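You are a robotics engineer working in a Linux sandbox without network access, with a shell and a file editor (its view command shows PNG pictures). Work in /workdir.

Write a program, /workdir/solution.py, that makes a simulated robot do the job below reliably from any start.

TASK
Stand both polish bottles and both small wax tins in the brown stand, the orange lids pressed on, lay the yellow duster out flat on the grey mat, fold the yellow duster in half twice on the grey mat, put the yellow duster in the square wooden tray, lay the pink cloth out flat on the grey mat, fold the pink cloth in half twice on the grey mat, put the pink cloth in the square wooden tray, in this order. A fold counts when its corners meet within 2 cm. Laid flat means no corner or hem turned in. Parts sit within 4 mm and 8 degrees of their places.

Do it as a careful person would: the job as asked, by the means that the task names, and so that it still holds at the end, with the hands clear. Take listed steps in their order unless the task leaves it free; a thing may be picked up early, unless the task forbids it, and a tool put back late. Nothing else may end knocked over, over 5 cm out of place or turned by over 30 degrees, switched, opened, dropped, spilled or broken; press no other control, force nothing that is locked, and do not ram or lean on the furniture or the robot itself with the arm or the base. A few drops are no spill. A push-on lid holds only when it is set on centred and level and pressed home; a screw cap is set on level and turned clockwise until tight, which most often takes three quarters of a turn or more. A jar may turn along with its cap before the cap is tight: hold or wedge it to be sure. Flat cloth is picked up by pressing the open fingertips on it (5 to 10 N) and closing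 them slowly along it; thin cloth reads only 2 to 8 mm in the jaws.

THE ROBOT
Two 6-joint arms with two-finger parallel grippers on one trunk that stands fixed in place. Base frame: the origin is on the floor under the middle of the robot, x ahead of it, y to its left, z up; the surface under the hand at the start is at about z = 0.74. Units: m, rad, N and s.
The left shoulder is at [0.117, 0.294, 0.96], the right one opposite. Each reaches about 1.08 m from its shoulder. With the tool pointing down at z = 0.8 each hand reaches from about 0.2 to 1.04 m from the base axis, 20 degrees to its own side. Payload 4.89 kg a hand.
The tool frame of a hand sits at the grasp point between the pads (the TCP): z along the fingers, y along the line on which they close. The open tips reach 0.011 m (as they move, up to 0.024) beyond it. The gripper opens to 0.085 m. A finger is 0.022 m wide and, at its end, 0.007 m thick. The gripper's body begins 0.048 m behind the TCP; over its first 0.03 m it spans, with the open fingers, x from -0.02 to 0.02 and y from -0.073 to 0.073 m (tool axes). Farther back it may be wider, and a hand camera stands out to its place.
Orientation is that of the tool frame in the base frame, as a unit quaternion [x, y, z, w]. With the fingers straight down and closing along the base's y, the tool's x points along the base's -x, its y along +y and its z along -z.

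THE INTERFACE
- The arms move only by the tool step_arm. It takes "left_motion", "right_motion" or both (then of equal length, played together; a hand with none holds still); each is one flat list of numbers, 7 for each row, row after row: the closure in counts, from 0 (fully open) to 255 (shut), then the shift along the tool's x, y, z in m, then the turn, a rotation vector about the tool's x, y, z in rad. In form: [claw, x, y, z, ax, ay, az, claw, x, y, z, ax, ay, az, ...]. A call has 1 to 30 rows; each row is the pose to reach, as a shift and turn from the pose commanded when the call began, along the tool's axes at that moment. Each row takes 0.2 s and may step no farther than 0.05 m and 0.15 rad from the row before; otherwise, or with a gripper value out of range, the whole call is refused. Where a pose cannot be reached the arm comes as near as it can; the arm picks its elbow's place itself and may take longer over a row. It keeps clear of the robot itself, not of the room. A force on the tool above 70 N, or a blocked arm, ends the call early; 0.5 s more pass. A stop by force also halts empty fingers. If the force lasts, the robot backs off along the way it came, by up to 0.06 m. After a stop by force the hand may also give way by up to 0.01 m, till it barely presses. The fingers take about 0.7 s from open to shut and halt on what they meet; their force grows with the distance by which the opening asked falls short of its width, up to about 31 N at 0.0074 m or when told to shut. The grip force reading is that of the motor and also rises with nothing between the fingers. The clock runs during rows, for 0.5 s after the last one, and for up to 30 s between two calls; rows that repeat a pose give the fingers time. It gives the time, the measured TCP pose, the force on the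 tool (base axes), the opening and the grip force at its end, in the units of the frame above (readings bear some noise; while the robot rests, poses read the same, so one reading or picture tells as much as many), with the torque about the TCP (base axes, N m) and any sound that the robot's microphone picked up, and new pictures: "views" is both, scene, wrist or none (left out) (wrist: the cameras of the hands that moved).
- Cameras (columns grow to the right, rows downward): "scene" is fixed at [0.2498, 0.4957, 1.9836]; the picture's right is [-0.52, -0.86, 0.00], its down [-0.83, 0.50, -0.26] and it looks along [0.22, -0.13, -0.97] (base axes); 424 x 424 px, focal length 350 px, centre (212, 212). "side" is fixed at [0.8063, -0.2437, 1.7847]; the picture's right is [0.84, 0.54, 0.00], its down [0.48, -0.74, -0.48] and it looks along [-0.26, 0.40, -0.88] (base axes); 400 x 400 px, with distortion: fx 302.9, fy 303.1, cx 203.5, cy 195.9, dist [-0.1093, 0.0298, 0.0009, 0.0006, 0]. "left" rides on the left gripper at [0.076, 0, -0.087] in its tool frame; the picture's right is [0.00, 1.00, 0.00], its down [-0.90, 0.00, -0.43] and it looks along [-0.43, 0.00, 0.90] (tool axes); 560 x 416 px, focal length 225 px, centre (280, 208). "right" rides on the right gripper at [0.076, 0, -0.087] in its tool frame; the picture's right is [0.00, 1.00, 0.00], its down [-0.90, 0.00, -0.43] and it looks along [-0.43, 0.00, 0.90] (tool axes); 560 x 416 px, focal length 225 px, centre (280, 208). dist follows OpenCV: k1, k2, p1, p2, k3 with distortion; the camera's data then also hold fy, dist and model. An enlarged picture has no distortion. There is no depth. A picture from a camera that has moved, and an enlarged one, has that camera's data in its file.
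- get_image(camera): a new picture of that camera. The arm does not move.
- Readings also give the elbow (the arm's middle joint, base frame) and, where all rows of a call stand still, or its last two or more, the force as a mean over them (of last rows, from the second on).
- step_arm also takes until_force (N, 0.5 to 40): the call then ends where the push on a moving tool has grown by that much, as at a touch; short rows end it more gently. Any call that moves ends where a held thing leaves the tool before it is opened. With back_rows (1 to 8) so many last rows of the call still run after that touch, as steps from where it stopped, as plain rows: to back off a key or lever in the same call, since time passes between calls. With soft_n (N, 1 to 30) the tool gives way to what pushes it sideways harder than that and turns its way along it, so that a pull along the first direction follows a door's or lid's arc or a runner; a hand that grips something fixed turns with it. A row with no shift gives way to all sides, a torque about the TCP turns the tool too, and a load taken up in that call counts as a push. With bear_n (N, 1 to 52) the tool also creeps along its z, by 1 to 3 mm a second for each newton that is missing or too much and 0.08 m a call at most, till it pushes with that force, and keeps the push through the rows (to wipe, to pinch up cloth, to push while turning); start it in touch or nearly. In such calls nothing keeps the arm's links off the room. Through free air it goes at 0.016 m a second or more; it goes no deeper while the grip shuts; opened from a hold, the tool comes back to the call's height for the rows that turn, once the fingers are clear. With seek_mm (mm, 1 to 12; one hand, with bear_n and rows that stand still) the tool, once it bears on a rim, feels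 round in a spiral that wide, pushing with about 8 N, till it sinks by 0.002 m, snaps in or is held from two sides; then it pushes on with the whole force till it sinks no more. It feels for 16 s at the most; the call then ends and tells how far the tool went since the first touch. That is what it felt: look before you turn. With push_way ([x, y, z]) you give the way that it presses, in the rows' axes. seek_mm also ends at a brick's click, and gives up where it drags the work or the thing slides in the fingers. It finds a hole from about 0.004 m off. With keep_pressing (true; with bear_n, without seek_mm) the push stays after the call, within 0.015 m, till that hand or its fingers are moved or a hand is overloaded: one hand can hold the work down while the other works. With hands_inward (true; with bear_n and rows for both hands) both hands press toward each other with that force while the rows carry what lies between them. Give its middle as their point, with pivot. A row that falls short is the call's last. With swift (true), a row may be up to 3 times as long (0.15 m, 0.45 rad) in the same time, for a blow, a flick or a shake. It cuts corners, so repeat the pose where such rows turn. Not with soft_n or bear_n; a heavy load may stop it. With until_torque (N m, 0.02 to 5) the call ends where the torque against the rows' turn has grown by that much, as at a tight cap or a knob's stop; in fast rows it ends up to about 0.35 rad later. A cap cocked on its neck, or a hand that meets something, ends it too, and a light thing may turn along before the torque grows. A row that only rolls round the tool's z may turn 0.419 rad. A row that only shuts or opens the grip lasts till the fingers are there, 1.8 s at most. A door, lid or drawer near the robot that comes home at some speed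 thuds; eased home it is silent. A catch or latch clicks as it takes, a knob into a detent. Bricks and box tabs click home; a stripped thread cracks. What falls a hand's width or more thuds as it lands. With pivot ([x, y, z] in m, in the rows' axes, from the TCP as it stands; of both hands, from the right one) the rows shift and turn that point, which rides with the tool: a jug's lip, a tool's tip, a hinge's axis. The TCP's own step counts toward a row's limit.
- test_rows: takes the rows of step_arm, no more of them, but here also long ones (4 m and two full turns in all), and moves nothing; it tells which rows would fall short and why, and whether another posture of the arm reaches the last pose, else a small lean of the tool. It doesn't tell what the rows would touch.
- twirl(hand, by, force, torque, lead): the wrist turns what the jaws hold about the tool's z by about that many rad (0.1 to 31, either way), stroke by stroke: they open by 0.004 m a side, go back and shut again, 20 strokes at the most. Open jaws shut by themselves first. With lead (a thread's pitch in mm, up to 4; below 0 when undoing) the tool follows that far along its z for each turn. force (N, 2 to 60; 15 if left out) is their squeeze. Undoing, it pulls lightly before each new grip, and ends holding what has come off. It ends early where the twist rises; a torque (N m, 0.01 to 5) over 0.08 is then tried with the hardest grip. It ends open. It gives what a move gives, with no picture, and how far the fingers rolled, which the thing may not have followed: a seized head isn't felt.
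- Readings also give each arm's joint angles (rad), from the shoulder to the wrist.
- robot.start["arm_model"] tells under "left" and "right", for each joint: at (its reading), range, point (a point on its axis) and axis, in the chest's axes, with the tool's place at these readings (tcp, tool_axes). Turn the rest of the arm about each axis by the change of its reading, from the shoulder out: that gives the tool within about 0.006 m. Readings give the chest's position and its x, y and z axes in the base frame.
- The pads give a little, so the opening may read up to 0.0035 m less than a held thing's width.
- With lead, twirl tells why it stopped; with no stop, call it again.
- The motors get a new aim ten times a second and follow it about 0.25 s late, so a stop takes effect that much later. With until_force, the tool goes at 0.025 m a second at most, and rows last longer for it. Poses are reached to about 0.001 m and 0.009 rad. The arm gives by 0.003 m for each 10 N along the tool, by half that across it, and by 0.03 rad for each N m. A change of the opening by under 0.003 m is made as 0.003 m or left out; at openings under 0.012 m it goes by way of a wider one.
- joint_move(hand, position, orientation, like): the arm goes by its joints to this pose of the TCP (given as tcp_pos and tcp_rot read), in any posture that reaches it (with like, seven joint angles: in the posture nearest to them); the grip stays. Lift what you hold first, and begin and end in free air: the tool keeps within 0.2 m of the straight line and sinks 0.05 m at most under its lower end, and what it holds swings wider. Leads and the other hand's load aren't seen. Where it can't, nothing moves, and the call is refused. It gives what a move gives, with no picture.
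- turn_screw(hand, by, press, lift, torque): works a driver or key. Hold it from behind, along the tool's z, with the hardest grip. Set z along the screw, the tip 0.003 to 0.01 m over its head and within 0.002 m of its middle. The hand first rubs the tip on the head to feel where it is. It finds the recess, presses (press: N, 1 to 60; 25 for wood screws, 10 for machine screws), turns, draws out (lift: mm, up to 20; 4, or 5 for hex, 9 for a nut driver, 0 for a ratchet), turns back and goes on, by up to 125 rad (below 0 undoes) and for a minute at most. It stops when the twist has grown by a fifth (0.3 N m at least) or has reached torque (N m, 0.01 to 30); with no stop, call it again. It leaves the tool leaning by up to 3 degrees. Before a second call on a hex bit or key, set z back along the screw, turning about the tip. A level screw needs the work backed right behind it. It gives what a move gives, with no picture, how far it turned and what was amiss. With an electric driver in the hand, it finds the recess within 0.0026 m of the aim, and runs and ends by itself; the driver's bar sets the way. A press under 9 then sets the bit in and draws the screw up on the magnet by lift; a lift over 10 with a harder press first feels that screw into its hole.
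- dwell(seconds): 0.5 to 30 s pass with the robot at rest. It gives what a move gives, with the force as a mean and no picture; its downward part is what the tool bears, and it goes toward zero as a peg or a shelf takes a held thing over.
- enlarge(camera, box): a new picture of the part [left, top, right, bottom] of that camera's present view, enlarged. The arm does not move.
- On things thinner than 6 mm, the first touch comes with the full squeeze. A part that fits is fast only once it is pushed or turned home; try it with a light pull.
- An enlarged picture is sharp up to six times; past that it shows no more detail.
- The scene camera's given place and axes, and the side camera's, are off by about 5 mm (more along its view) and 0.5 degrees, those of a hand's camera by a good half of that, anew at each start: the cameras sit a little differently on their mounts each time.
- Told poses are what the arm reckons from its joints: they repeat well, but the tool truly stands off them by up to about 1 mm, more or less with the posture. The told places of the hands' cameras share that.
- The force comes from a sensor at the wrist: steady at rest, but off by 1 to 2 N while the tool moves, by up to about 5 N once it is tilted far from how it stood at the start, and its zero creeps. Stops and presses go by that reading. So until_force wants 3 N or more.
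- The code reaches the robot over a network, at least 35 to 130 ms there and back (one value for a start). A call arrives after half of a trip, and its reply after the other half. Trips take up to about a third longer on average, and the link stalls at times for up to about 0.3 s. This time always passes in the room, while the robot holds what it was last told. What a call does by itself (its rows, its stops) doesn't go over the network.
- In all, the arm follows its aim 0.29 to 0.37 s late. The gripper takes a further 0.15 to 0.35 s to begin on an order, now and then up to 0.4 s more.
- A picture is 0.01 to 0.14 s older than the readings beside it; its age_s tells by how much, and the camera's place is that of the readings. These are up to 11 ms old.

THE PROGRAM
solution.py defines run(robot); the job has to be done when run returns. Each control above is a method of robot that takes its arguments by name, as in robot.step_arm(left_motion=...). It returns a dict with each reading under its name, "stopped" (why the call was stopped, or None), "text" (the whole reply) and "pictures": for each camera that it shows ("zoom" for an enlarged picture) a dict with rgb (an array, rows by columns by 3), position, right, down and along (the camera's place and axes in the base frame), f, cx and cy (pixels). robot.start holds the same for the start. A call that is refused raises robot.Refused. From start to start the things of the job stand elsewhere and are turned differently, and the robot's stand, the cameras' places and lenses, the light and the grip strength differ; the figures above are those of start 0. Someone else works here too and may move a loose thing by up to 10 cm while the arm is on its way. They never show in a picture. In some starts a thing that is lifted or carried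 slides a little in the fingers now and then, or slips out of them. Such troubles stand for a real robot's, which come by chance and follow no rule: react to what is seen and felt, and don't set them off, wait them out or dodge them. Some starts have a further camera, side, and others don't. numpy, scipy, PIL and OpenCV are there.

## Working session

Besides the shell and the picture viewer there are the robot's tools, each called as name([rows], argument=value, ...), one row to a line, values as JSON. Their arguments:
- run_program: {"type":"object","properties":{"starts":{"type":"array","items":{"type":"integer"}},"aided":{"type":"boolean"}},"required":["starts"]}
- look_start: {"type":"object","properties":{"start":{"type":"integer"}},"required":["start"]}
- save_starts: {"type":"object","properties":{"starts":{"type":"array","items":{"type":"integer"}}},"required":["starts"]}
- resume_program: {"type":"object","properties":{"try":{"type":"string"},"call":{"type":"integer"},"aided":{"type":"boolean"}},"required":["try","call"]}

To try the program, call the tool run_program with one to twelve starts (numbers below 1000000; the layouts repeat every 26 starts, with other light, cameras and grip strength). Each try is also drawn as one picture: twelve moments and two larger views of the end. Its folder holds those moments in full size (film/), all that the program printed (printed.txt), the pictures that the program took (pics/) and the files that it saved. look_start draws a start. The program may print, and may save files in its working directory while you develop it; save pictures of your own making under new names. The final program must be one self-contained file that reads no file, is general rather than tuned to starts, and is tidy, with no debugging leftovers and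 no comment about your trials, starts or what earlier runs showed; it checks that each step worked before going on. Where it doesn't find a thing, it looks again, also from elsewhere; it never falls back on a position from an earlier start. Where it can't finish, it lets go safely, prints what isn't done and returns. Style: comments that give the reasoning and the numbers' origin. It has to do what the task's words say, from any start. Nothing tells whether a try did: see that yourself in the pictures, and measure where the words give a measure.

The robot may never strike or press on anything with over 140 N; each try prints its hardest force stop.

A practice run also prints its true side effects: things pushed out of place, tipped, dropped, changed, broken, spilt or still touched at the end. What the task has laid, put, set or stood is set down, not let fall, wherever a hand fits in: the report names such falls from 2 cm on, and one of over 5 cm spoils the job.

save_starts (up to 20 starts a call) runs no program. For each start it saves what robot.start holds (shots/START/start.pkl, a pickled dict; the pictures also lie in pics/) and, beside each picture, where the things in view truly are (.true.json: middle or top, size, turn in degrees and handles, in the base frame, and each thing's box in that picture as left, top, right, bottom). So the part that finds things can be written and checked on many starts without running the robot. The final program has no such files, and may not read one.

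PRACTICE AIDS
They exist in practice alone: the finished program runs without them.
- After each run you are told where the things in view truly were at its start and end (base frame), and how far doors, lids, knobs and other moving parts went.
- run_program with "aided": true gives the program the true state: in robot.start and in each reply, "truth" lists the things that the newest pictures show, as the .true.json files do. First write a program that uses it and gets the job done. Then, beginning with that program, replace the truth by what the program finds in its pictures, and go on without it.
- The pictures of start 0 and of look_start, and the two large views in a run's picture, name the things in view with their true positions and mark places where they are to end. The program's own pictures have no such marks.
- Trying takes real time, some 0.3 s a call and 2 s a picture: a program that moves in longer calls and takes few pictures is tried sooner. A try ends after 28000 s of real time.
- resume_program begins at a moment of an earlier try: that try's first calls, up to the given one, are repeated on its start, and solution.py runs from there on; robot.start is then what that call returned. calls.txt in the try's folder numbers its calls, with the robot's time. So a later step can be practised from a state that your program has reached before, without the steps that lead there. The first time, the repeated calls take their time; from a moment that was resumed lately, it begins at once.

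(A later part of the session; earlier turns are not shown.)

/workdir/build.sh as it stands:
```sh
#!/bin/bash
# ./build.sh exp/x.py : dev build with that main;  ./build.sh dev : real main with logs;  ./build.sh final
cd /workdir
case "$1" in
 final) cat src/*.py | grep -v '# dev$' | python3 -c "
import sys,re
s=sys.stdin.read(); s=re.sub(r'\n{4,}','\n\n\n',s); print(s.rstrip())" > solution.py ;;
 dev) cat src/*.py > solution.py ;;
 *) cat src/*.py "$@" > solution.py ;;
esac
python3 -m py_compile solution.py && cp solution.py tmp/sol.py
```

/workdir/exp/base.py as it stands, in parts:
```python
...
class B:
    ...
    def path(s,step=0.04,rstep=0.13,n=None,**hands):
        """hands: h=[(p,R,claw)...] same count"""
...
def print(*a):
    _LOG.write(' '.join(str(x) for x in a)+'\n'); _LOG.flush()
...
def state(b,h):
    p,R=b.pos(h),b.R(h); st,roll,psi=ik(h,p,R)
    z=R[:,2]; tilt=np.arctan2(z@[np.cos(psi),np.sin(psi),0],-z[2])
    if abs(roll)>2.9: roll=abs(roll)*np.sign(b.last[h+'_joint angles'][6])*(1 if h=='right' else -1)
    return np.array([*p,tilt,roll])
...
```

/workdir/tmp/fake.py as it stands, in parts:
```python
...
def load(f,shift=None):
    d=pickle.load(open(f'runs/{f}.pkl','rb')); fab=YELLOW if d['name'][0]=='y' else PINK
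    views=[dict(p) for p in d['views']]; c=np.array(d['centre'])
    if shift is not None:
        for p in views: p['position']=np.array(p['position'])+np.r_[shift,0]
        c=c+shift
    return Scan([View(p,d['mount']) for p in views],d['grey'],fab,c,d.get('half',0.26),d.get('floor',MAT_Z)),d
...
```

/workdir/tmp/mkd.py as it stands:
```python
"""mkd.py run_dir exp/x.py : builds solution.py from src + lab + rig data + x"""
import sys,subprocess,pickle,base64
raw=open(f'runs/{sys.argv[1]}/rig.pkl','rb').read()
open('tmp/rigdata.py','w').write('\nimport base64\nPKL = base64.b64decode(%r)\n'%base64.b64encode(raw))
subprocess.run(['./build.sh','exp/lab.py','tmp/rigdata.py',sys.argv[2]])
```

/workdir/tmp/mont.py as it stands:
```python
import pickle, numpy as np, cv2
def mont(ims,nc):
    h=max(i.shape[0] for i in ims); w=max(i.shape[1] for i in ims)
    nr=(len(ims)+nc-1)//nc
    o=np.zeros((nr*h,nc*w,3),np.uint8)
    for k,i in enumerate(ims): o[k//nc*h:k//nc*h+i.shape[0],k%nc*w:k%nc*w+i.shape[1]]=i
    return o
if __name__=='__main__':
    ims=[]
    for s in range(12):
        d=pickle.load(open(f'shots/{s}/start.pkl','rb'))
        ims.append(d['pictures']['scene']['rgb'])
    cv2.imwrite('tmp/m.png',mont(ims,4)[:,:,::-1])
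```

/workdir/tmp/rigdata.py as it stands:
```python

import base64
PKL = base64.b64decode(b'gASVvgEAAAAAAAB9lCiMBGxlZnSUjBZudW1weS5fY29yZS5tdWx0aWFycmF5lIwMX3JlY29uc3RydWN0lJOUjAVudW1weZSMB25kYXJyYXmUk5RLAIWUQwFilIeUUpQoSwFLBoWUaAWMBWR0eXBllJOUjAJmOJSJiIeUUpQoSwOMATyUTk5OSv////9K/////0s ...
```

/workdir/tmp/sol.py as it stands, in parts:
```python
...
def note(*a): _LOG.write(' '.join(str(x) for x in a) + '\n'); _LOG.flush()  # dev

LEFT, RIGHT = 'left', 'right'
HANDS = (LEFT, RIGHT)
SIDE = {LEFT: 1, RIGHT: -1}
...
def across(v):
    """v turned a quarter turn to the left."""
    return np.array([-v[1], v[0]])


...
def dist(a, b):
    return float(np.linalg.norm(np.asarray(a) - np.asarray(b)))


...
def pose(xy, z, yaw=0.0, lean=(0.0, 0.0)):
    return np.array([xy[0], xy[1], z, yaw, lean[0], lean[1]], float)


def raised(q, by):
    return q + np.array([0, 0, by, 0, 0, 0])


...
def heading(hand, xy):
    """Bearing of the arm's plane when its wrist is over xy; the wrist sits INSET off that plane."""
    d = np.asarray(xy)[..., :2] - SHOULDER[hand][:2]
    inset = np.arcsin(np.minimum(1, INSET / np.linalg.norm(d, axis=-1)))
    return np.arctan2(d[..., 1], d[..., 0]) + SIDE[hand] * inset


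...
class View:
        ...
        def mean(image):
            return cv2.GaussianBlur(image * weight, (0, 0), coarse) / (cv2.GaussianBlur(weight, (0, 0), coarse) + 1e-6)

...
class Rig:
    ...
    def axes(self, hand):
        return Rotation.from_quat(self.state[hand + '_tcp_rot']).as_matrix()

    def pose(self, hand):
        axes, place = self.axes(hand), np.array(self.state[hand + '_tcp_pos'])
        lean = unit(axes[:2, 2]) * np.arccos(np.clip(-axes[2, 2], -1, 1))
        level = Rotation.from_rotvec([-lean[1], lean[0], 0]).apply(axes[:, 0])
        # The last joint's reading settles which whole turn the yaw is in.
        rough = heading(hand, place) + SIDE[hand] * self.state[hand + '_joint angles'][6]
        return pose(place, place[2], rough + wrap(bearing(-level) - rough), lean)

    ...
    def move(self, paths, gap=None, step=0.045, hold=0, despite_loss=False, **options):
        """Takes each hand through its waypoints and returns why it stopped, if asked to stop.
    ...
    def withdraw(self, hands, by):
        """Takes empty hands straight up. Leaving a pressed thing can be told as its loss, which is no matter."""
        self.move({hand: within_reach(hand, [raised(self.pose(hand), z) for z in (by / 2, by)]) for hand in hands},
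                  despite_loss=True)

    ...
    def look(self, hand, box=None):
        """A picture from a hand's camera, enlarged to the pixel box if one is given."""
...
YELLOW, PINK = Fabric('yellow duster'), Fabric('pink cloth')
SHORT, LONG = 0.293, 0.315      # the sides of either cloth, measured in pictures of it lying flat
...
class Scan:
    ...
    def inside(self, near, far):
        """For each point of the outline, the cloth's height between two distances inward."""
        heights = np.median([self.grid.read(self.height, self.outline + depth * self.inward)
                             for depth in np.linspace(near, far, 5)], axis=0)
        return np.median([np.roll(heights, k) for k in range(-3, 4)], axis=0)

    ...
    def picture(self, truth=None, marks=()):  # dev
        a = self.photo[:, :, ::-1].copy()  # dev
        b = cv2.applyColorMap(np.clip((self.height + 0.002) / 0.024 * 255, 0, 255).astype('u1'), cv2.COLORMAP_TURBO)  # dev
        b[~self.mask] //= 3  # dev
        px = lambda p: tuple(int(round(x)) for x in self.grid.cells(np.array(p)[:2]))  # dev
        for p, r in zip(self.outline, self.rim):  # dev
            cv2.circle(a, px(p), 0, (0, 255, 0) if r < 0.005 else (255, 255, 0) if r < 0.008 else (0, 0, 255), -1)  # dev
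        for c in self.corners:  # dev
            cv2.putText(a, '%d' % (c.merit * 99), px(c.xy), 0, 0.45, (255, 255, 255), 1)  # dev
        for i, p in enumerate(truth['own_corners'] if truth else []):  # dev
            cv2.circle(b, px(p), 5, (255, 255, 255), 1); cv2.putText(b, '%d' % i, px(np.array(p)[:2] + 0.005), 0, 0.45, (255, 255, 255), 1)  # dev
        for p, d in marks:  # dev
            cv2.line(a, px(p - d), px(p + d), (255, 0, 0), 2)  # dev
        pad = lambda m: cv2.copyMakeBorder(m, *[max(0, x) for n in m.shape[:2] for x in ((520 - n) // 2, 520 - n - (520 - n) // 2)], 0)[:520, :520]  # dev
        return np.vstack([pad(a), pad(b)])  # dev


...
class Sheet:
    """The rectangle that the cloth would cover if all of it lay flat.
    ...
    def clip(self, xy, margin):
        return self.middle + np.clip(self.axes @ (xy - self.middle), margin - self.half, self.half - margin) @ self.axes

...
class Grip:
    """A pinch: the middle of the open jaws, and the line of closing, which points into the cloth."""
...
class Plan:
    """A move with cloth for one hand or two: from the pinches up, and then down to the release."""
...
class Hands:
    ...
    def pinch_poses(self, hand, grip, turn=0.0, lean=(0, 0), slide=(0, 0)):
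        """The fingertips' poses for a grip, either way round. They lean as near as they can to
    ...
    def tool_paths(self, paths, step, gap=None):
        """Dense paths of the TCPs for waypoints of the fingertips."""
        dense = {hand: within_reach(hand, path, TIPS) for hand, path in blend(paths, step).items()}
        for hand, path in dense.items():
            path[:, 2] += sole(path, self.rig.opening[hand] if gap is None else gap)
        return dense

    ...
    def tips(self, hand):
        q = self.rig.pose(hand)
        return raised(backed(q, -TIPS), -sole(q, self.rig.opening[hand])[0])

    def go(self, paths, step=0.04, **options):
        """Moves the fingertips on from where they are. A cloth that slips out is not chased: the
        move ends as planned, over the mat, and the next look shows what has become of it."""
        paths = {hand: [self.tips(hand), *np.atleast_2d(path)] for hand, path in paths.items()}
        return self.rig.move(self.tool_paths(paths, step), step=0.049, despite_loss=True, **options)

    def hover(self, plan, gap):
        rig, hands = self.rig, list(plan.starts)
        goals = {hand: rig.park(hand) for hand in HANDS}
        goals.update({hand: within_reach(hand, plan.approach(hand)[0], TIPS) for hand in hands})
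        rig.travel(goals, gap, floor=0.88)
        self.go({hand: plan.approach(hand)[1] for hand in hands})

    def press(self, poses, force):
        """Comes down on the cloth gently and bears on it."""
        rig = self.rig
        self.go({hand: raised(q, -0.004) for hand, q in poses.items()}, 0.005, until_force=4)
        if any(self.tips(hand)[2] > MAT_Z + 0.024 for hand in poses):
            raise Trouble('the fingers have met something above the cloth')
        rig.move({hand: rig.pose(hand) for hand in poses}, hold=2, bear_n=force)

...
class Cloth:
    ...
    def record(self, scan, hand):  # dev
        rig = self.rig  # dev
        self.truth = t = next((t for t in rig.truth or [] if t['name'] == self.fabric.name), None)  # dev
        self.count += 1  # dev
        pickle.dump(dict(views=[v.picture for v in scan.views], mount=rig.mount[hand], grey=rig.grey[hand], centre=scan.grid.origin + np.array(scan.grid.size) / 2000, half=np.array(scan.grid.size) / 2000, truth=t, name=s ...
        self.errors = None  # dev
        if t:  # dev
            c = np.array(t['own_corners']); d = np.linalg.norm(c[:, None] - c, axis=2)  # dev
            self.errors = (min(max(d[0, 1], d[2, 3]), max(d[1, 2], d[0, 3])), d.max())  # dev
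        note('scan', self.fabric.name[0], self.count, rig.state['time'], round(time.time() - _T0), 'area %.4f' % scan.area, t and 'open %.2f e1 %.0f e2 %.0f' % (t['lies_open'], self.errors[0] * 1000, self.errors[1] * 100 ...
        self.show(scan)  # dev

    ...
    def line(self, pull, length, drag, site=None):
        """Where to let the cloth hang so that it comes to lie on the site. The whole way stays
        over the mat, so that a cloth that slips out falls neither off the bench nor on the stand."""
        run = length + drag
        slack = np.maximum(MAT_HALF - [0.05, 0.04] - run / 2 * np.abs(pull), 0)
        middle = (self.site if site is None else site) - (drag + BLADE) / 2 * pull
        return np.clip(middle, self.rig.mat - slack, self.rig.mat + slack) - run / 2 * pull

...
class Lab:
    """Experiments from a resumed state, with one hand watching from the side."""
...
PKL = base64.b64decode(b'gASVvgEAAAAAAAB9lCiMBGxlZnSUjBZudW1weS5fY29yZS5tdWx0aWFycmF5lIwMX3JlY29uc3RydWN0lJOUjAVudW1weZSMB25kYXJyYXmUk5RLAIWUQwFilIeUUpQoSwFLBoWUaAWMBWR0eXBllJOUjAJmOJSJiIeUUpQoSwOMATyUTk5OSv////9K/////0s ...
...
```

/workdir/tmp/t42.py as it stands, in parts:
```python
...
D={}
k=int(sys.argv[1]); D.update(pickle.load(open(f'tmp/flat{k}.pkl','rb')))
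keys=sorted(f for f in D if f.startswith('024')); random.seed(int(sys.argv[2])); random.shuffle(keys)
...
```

View /workdir/tmp/m.png

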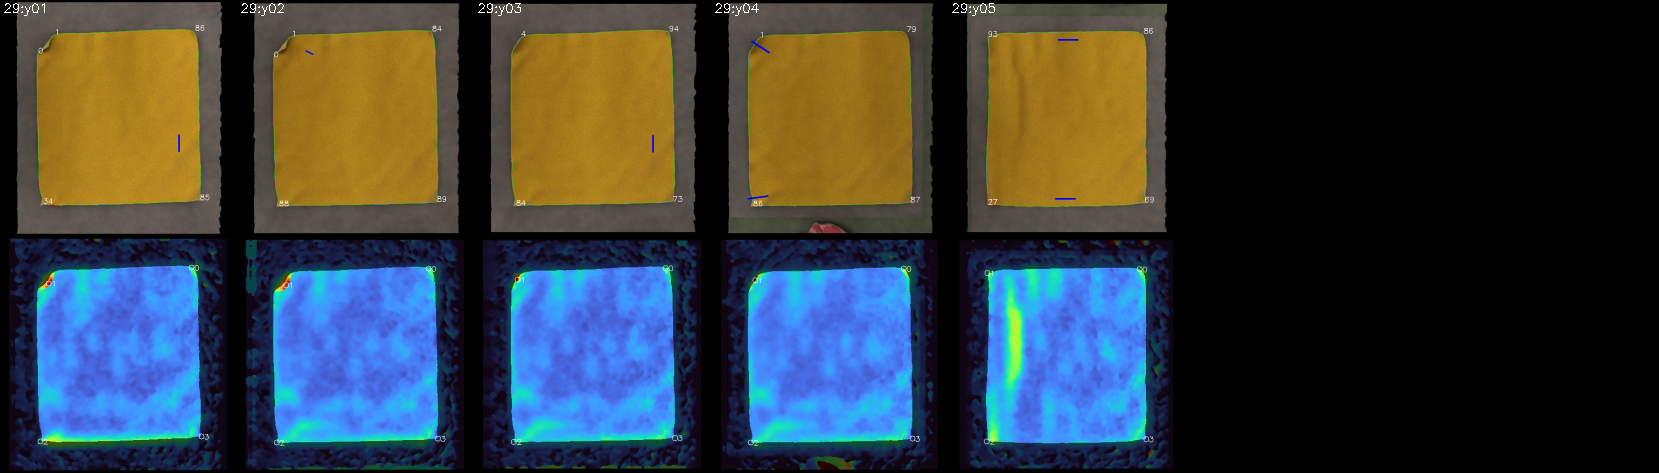

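```bash
cd /workdir; cat > tmp/t43.py <<'E'
import sys,pickle; sys.path.insert(0,'tmp')
from sol import *
from mont import mont
D={}
for k in (0,1): D.update(pickle.load(open(f'tmp/flat{k}.pkl','rb')))
acc={'y':[],'p':[]}; sides={'y':[],'p':[]}
for f,(s,t,hung,mat) in sorted(D.items()):
    c=np.array(t['own_corners']); n=f.split('scan_')[1][0]
    d=[dist(c[k],c[(k+1)%4]) for k in range(4)]; sides[n].append(d)
    sh=Sheet.__new__(Sheet); s.band=s.inside(0.008,0.024); sh=Sheet(s)
    if t['lies_open']<0.93: continue
    ax=sh.axes if sh.half[0]<sh.half[1] else sh.axes[::-1]
    u,v=np.meshgrid(np.arange(-160,161)/1000,np.arange(-170,171)/1000)
    cells=s.grid.cells(sh.middle+u[...,None]*ax[0]+v[...,None]*ax[1]).astype(np.float32)
    h=cv2.remap(s.height.astype(np.float32),cells,None,cv2.INTER_LINEAR)
    acc[n].append(cv2.GaussianBlur(np.clip(h,-0.002,0.02),(0,0),1.5))
for n in 'yp':
    print(n,len(acc[n]),np.percentile(sides[n],[90,97,100],axis=0).round(3))
H=np.array(acc['y']+acc['p'])
H=np.concatenate([H,H[:,::-1],H[:,:,::-1],H[:,::-1,::-1]])
cu=-(H[:,:,8:]+H[:,:,:-8]-2*H[:,:,4:-4]); cv_=-(H[:,8:]+H[:,:-8]-2*H[:,4:-4])
cu=np.array([cv2.blur(x,(1,21)) for x in cu]); cv_=np.array([cv2.blur(x,(21,1)) for x in cv_])
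pu=np.sqrt((np.maximum(cu[:,35:-35],0)**2).mean(axis=(0,1))); pv=np.sqrt((np.maximum(cv_[:,:,35:-35],0)**2).mean(axis=(0,2)))
im=np.full((400,1400,3),255,'u1')
for k,p in enumerate((pu,pv)):
    m=len(p)//2; q=p[m:]/np.median(p); 
    pts=np.array([(20+8*i,int(190+200*k-(min(x,2.4)-0.5)*90)) for i,x in enumerate(q)]); cv2.polylines(im,[pts],False,(0,0,0))
for i in range(0,170,10): cv2.line(im,(20+8*i,0),(20+8*i,400),(220,220,220)); cv2.putText(im,str(i),(20+8*i,205),0,0.45,(0,0,255))
cv2.imwrite('tmp/m.png',im)
E
python3 tmp/t43.py
```

```text
y 68 [[0.286 0.309 0.294 0.312]
 [0.292 0.311 0.295 0.316]
 [0.294 0.313 0.297 0.318]]
p 19 [[0.292 0.31  0.287 0.311]
 [0.296 0.314 0.294 0.312]
 [0.296 0.314 0.294 0.312]]
```

View /workdir/tmp/m.png

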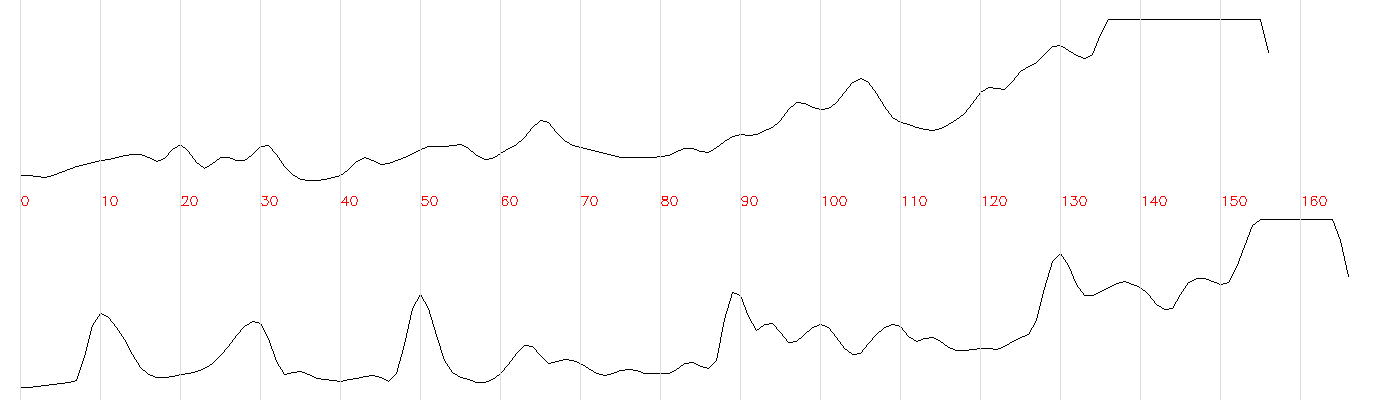

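```bash
cd /workdir; cat > tmp/t43.py <<'E'
import sys,pickle; sys.path.insert(0,'tmp')
from sol import *
from mont import mont
D={}
for k in (0,1): D.update(pickle.load(open(f'tmp/flat{k}.pkl','rb')))
A=[];B=[]
for f,(s,t,hung,mat) in sorted(D.items()):
    n=f.split('scan_')[1][0]
    s.band=s.inside(0.008,0.024); sh=Sheet(s)
    if t['lies_open']<0.86 or n=='p': continue
    c=np.array(t['own_corners'])
    ax=sh.axes if sh.half[0]<sh.half[1] else sh.axes[::-1]
    u,v=np.meshgrid(np.arange(-160,161)/1000,np.arange(-170,171)/1000)
    cells=s.grid.cells(sh.middle+u[...,None]*ax[0]+v[...,None]*ax[1]).astype(np.float32)
    m=cv2.remap(cv2.erode(np.float32(s.mask),np.ones((15,15))),cells,None,cv2.INTER_NEAREST)
    A.append((cv2.GaussianBlur(cv2.remap(np.log(s.photo.astype(np.float32).sum(2)+10),cells,None,cv2.INTER_LINEAR),(0,0),1.5),cv2.GaussianBlur(cv2.remap(np.float32(s.height),cells,None,cv2.INTER_LINEAR),(0,0),1.5),m))
print(len(A))
im=np.full((800,1400,3),255,'u1')
for i in range(0,170,10): cv2.line(im,(20+8*i,0),(20+8*i,800),(220,220,220)); cv2.putText(im,str(i),(20+8*i,405),0,0.45,(0,0,255))
for j in (0,1):
  for k in (0,1):
    num=0;den=0
    for a in A:
        x=a[j] if k==0 else a[j].T; m=a[2] if k==0 else a[2].T
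        c=-(x[:,8:]+x[:,:-8]-2*x[:,4:-4]) if j else x[:,6:-2]-x[:,2:-6]
        c=cv2.blur(c,(1,25)); w=cv2.erode(m,np.ones((25,9)))[:,4:-4]
        c=np.abs(c) if j==0 else np.maximum(c,0)
        c=np.minimum(c,0.08 if j==0 else 0.003)
        num=num+(c*w).sum(0); den=den+w.sum(0)
    p=(num+num[::-1])/(den+den[::-1]+1e-6); q=p[len(p)//2:]; q=q/cv2.GaussianBlur(np.float32(q)[None],(0,0),12)[0].clip(1e-9)
    pts=np.array([(20+8*i,int(100+200*(2*k+j)-np.clip(x-1,-0.3,0.3)*320)) for i,x in enumerate(q)]); cv2.polylines(im,[pts],False,(0,0,0))
cv2.imwrite('tmp/m.png',im)
E
python3 tmp/t43.py
```

```text
Traceback (most recent call last):
  File "/workdir/tmp/t43.py", line 16, in <module>
    A.append((cv2.GaussianBlur(cv2.remap(np.log(s.photo.astype(np.float32).sum(2)+10),cells,None,cv2.INTER_LINEAR),(0,0),1.5),cv2.GaussianBlur(cv2.remap(np.float32(s.height),cells,None,cv2.INTER_LINEAR),(0,0),1.5),m))
                                                ~~~~~~~~~~~~~~~~~~~~~~~~~~~~~~^^^
numpy.exceptions.AxisError: axis 2 is out of bounds for array of dimension 1
```

View /workdir/tmp/m.png

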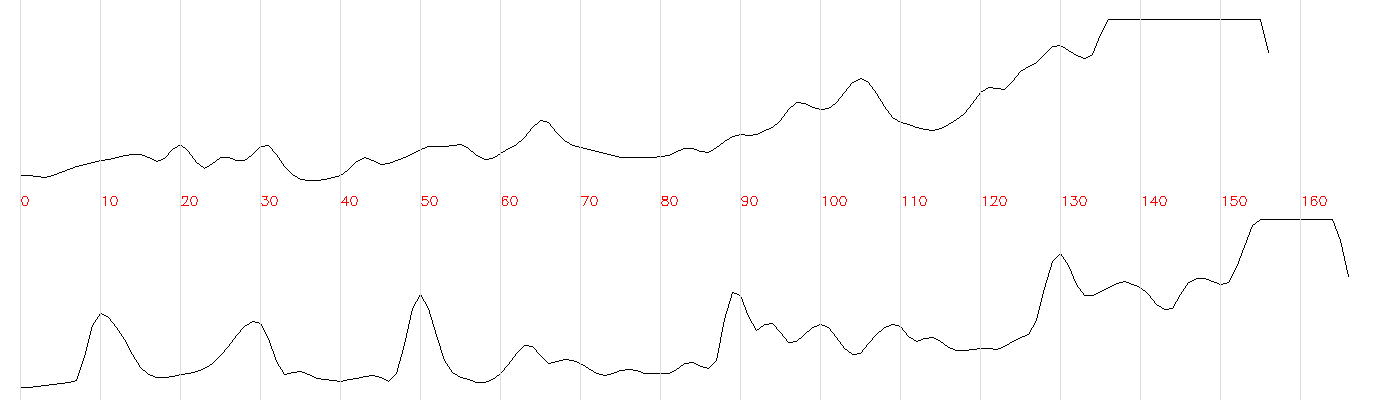

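```bash
cd /workdir; sed -i 's/np.log(s.photo.astype(np.float32).sum(2)+10)/np.float32(s.height)*30/' tmp/t43.py; python3 tmp/t43.py; cp tmp/m.png tmp/m1.png; ls runs/029_start29/pics | tail -12; python3 - <<'E'
import sys,glob,cv2; sys.path.insert(0,'tmp')
from mont import mont
fs=sorted(glob.glob('runs/029_start29/pics/*zoom.png'))[-2:]+sorted(glob.glob('runs/029_start29/film/*'))[-1:]
cv2.imwrite('tmp/m.png',mont([cv2.resize(cv2.imread(f),(560,416)) for f in fs],3))
E
```

```text
146
439_zoom.json
439_zoom.png
441_zoom.json
441_zoom.png
443_zoom.json
443_zoom.png
445_zoom.json
445_zoom.png
453_zoom.json
453_zoom.png
456_zoom.json
456_zoom.png
```

View /workdir/tmp/m1.png

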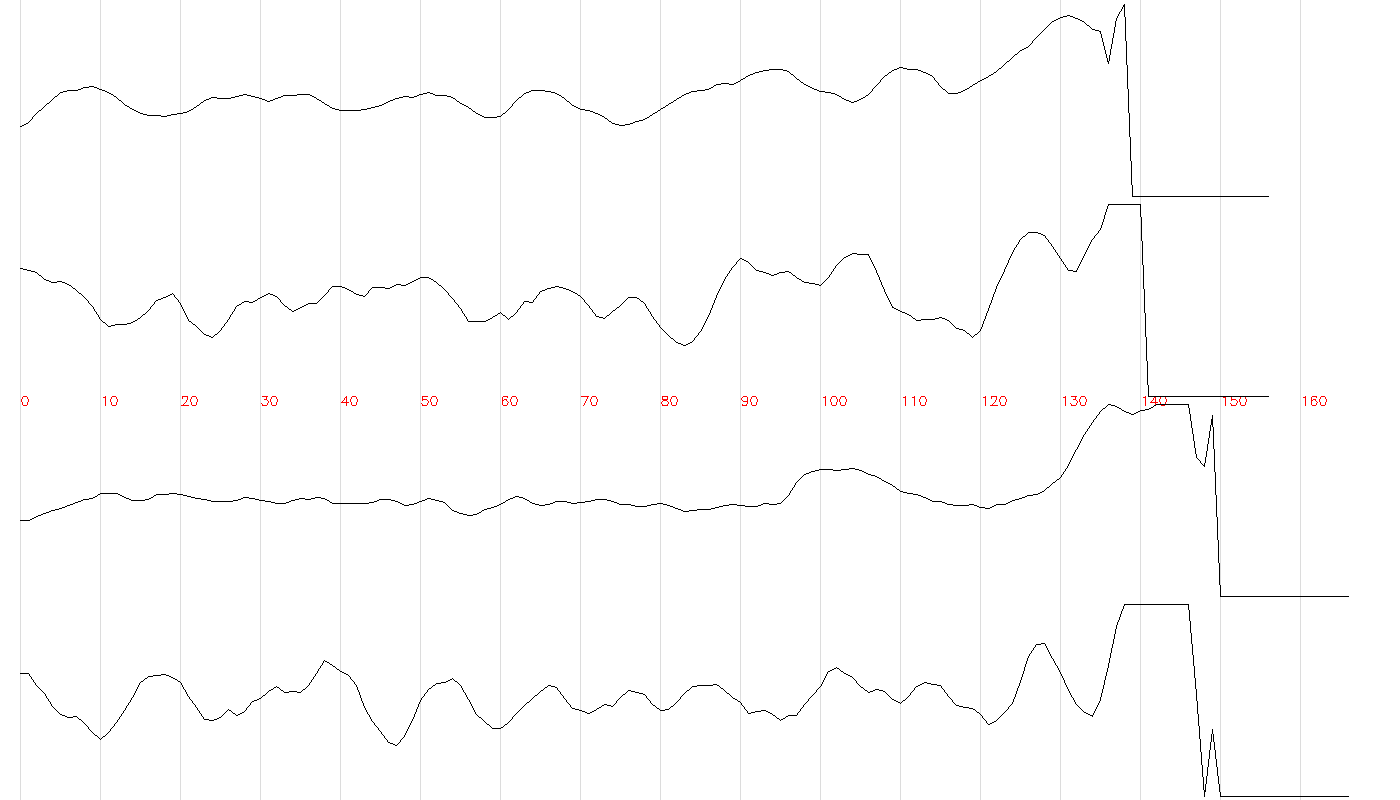

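View /workdir/tmp/m.png

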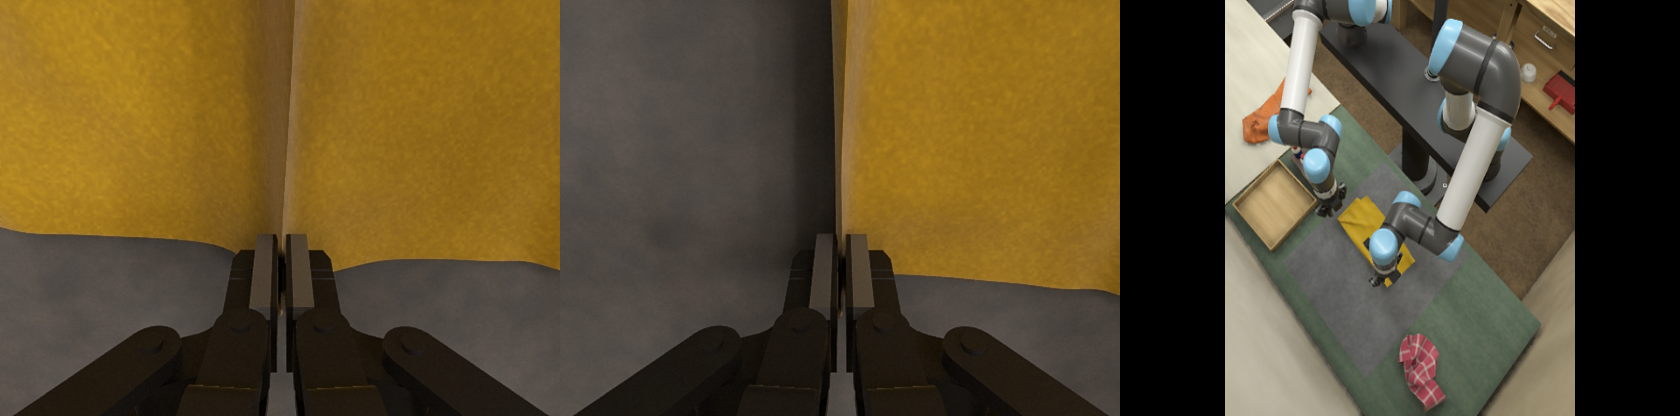

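```bash
cd /workdir; cat > exp/e4.py <<'E'


def run(robot):
    L = Lab(robot, PKL, YELLOW, (0.55, 0.365)); rig, hands, c = L.rig, L.hands, L.c
    scan = c.scan(); sheet = Sheet(scan)
    ax = sheet.axes[np.argmax(np.abs(sheet.axes[:, 0]))]; ax = ax * np.sign(ax[0]); ay = across(ax)
    def truth():
        rig.look(LEFT, [130, 100, 430, 330])
        return np.array(next(t for t in rig.truth if t['name'] == c.fabric.name)['own_corners'])
    def torque(h): return np.array(rig.state[h + '_ft_torque'])
    first = True
    for off, gap, force, tilt in [(0, 0.036, 6, 0), (0.053, 0.036, 6, 0.02), (-0.053, 0.036, 6, -0.02), (0.09, 0.036, 10, 0), (-0.09, 0.036, 10, 0.02), (0.026, 0.05, 10, 0), (-0.026, 0.05, 6, 0)]:
        if not first: mid = t1[:, :2].mean(axis=0) + bias
        else: mid = sheet.middle
        grips = {h: Grip(mid + off * ax + SIDE[h] * (LONG / 2 - 0.016) * ay, ax, gap, force, tilt) for h in HANDS}
        starts = {h: min(hands.pinch_poses(h, g), key=lambda q: abs(q[3] - heading(h, q))) for h, g in grips.items()}
        plan = Plan(grips, starts, {}, {}, ax)
        if first: hands.hover(plan, gap)
        else: rig.move(hands.tool_paths({h: [hands.tips(h), raised(starts[h], 0.03)] for h in HANDS}, 0.04, gap), gap, hold=2)
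        hands.go({h: raised(q, 0.012) for h, q in starts.items()}, hold=3)
        tq0 = {h: torque(h) for h in HANDS}; f0 = {h: rig.force(h) for h in HANDS}
        hands.press(starts, force)
        t0 = truth()
        if first: bias = mid - t0[:, :2].mean(axis=0)
        first = False
        def bal(): return [round(float((torque(h) - tq0[h])[:2] @ ay), 3) for h in HANDS], [round(float((rig.force(h) - f0[h])[:2] @ ax), 1) for h in HANDS], [round(float((rig.force(h) - f0[h])[2]), 1) for h in HANDS]
        note('PINCH', off, gap, force, tilt, 'lean', [round(float(rig.pose(h)[4:] @ ax), 4) for h in HANDS], 'tq/fx/fz', bal(), rig.state['time'])
        for share in (0.7, 0.35, 0):
            rig.move({h: np.r_[rig.pose(h), share * gap] for h in HANDS}, bear_n=force)
            d = (truth() - t0)[:, :2] @ ax * 1000
            note('   ', share, 'L %.0f %.0f  R %.0f %.0f' % (d[2], d[3], d[1], d[0]), [rig.gap(h) for h in HANDS], bal(), rig.state['time'])
        rig.move({h: [np.r_[rig.pose(h), s * gap] for s in (0.5, 1.0)] for h in HANDS}, bear_n=force, despite_loss=True)
        rig.withdraw(HANDS, 0.035)
        t1 = truth(); d = (t1 - t0)[:, :2] @ ax * 1000
        note('    open', 'L %.0f %.0f  R %.0f %.0f' % (d[2], d[3], d[1], d[0]))
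    rig.withdraw(HANDS, 0.06)
    c.scan()
    note(rig.state['text'])
E
python3 tmp/mkd.py 024_start29 exp/e4.py
```

```text
(no output)
```

resume_program(try="024_start29", call=313, aided=true)

```text
start 29: the program ran to its end; ended at 737 s after 120 calls; force stops 0; side effects: none; picture: runs/030_start29/film.png
truly, at the start (base frame, m): small wax tin middle [0.399, -0.076, 0.758], turned 14.0 degrees; polish bottle middle [0.44, -0.148, 0.783], turned -51.0 degrees; small wax tin middle [0.496, -0.044, 0.758], turned -74.0 degrees; polish bottle middle [0.378, 0.015, 0.783], turned -159.0 degrees; orange tin lid middle [0.344, -0.177, 0.747], turned -64.0 degrees; orange tin lid middle [0.494, 0.054, 0.747], turned -16.0 degrees; yellow duster middle [0.465, 0.808, 0.759], its own corners [[0.449, 0.692, 0.742], [0.496, 0.772, 0.741], [0.451, 0.917, 0.759], [0.423, 0.727, 0.76]], 19% lying open; grey mat top [0.605, 0.355, 0.742], turned -90.0 degrees; cloth tray top [0.776, -0.075, 0.747], turned -86.0 degrees; pink cloth middle [0.734, 0.73, 0.763], its own corners [[0.707, 0.823, 0.741], [0.712, 0.777, 0.741], [0.723, 0.674, 0.783], [0.68, 0.757, 0.741]], 24% lying open; brown polish stand middle [0.59, -0.056, 0.755], turned -90.0 degrees
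truly, at the end (base frame, m): small wax tin middle [0.592, 0.035, 0.772], turned 11.0 degrees; polish bottle middle [0.59, -0.156, 0.797], turned -49.0 degrees; small wax tin middle [0.592, -0.034, 0.772], turned -29.0 degrees; polish bottle middle [0.591, -0.097, 0.797], turned -160.0 degrees; orange tin lid middle [0.592, 0.035, 0.786], turned -62.0 degrees; orange tin lid middle [0.592, -0.034, 0.786], turned -24.0 degrees; yellow duster middle [0.548, 0.358, 0.745], its own corners [[0.644, 0.188, 0.756], [0.428, 0.245, 0.764], [0.438, 0.53, 0.748], [0.695, 0.487, 0.743]], 86% lying open; grey mat top [0.605, 0.355, 0.742], turned -90.0 degrees; cloth tray top [0.776, -0.075, 0.747], turned -86.0 degrees; pink cloth middle [0.734, 0.73, 0.763], its own corners [[0.707, 0.823, 0.741], [0.712, 0.777, 0.741], [0.723, 0.674, 0.783], [0.68, 0.757, 0.741]], 24% lying open; brown polish stand middle [0.591, -0.056, 0.755], turned -90.0 degrees; square wooden tray middle [0.776, -0.075, 0.757], turned -86.0 degrees; orange t-shirt middle [0.555, -0.394, 0.752], its own corners (two of the hem, then the upper outer ends) [[0.361, -0.391, 0.745], [0.357, -0.404, 0.765], [0.509, -0.476, 0.759], [0.504, -0.314, 0.759]], the middle of its top edge [0.665, -0.408, 0.759], 37% lying open
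```

```bash
cd /workdir; cut -c1-220 runs/030_start29/log.txt
```

```text
scan y 1 586.6 13 area 0.0911 open 0.98 e1 293 e2 419 [0.88, 0.87, 0.35, 0.0, 0.01] [[0.682, 0.202, 0.756], [0.422, 0.231, 0.768], [0.407, 0.518, 0.752], [0.7, 0.509, 0.743]]
PINCH 0 0.036 6 0 lean [-0.0, -0.0] tq/fx/fz ([0.151, 0.059], [-0.7, -0.4], [5.4, 4.8]) 597.0
    0.7 L 5 -4  R 6 -4 [0.0248, 0.0235] ([0.131, 0.039], [-0.3, -0.7], [4.8, 6.8]) 598.6
    0.35 L 11 -11  R 13 -11 [0.0122, 0.0112] ([0.171, -0.02], [-0.1, -0.9], [4.8, 6.3]) 600.5
    0 L 16 -16  R 17 -14 [0.0031, 0.0027] ([0.102, -0.039], [0.6, 0.5], [6.0, 6.1]) 606.4
    open L 1 -1  R 13 -12
PINCH 0.053 0.036 6 0.02 lean [-0.0127, -0.0155] tq/fx/fz ([-0.111, -0.12], [-0.6, -0.6], [5.0, 4.0]) 615.7
    0.7 L 2 -5  R -2 -3 [0.0241, 0.0231] ([-0.167, -0.16], [1.6, 0.8], [7.1, 5.1]) 617.6
    0.35 L 5 -12  R -2 -8 [0.0112, 0.0112] ([-0.117, -0.099], [0.1, 0.5], [6.9, 5.5]) 619.3
    0 L 14 -16  R -0 -10 [0.0027, 0.0024] ([-0.07, -0.07], [0.3, 0.4], [5.3, 5.9]) 625.1
    open L 14 -1  R -0 6
PINCH -0.053 0.036 6 -0.02 lean [0.0184, 0.017] tq/fx/fz ([0.1, 0.13], [0.2, 0.0], [3.9, 4.8]) 634.7
    0.7 L 5 0  R 5 0 [0.0231, 0.0252] ([0.132, 0.081], [0.5, -1.7], [2.7, 6.1]) 636.3
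    0.35 L 12 0  R 11 0 [0.0109, 0.0129] ([0.11, 0.09], [0.0, -1.6], [6.0, 5.8]) 638.2
    0 L 14 -2  R 15 -1 [0.0027, 0.0024] ([0.11, 0.031], [1.5, -1.8], [5.4, 5.9]) 644.1
    open L -3 -2  R -1 -2
PINCH 0.09 0.036 10 0 lean [-0.0014, 0.0014] tq/fx/fz ([-0.038, 0.098], [-1.8, -1.2], [7.9, 7.6]) 654.4
    0.7 L 0 -5  R 0 -6 [0.0241, 0.0252] ([-0.097, 0.049], [-0.8, -0.2], [11.4, 9.7]) 656.4
    0.35 L 0 -11  R 0 -22 [0.0122, 0.0122] ([-0.118, 0.029], [-0.4, -1.5], [11.1, 9.8]) 658.3
    0 L 11 -15  R 3 -25 [0.0027, 0.0027] ([-0.109, -0.012], [-0.2, -0.3], [9.0, 9.5]) 664.2
    open L 12 2  R 4 0
PINCH -0.09 0.036 10 0.02 lean [-0.0099, -0.0113] tq/fx/fz ([-0.161, -0.19], [-0.6, -0.0], [8.1, 7.3]) 674.4
    0.7 L 6 0  R 7 1 [0.0241, 0.0241] ([-0.211, -0.201], [1.1, 1.1], [5.9, 10.2]) 676.1
    0.35 L 12 0  R 9 2 [0.0112, 0.0116] ([-0.151, -0.12], [-0.0, -0.4], [10.4, 12.1]) 677.8
    0 L 11 -2  R 14 -1 [0.0027, 0.002] ([-0.061, -0.009], [-0.6, -1.5], [1.4, 13.5]) 683.7
    open L -6 -2  R -8 -2
PINCH 0.026 0.05 10 0 lean [0.0, 0.0014] tq/fx/fz ([0.073, 0.208], [-1.3, -0.9], [7.7, 8.1]) 693.7
    0.7 L -1 -5  R -1 -6 [0.0354, 0.0347] ([0.07, 0.149], [-2.0, -1.1], [10.3, 11.3]) 695.5
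    0.35 L 4 -15  R 4 -14 [0.0163, 0.0167] ([0.012, 0.108], [0.2, -0.3], [9.1, 10.5]) 697.4
    0 L 11 -33  R 12 -19 [0.0027, 0.0024] ([0.022, 0.048], [-2.0, -0.3], [10.2, 10.6]) 699.4
    open L 6 -2  R 5 -2
PINCH -0.026 0.05 6 0 lean [-0.0014, 0.0014] tq/fx/fz ([0.021, 0.07], [-0.8, -0.2], [3.7, 4.6]) 709.4
    0.7 L 4 0  R 9 0 [0.0347, 0.0347] ([0.061, 0.101], [0.8, -0.6], [6.1, 7.1]) 711.2
    0.35 L 17 -2  R 19 -9 [0.0173, 0.0163] ([0.031, -0.03], [-2.1, 0.4], [9.5, 5.1]) 712.9
    0 L 38 -5  R 21 -37 [0.0031, 0.0027] ([0.012, -0.01], [-2.0, -1.4], [7.1, 5.6]) 718.7
    open L 7 -2  R -2 -27
scan y 2 737.4 380 area 0.0789 open 0.86 e1 261 e2 399 [0.9, 1.0, 0.99, 0.0, 0.0] [[0.644, 0.188, 0.756], [0.428, 0.245, 0.764], [0.438, 0.53, 0.748], [0.695, 0.487, 0.743]]
time: 737.4
left_tcp_pos: [0.6164, 0.3587, 1.1549]
left_tcp_rot: [-0.003, 1.0, 0.004, 0.0]
left_wrist_force: [-0.3, 0.1, 0.6]
left_mean force: [0.02, -0.34, 0.6]
left_ft_torque: [-0.02, -0.04, 0.01]
left_finger_gap: 0.0853
left_grip_force: 0.0
left_joint angles: [-0.129, 0.124, 0.0, 1.408, 1.532, 1.58, -0.12]
left_elbow: [0.1129, 0.4202, 1.3821]
right_tcp_pos: [0.558, -0.096, 1.05]
right_tcp_rot: [-0.174, 0.985, 0.0, -0.001]
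right_wrist_force: [0.4, 0.1, -0.3]
right_mean force: [0.2, 0.02, -0.28]
right_ft_torque: [-0.01, 0.06, 0.01]
right_finger_gap: 0.0853
right_grip_force: 0.0
right_joint angles: [0.349, 0.227, 0.0, 1.553, 1.778, 1.571, 0.0]
right_elbow: [0.1479, -0.381, 1.3742]
left joints allow a turn about the tool's z of: [2.793, -3.142]
chest position: [-0.0, -0.0001, 0.9598]
chest axes: [[1.0, 0.0, 0.0], [0.0, 1.0, 0.0], [0.0, 0.0, 1.0]]
```

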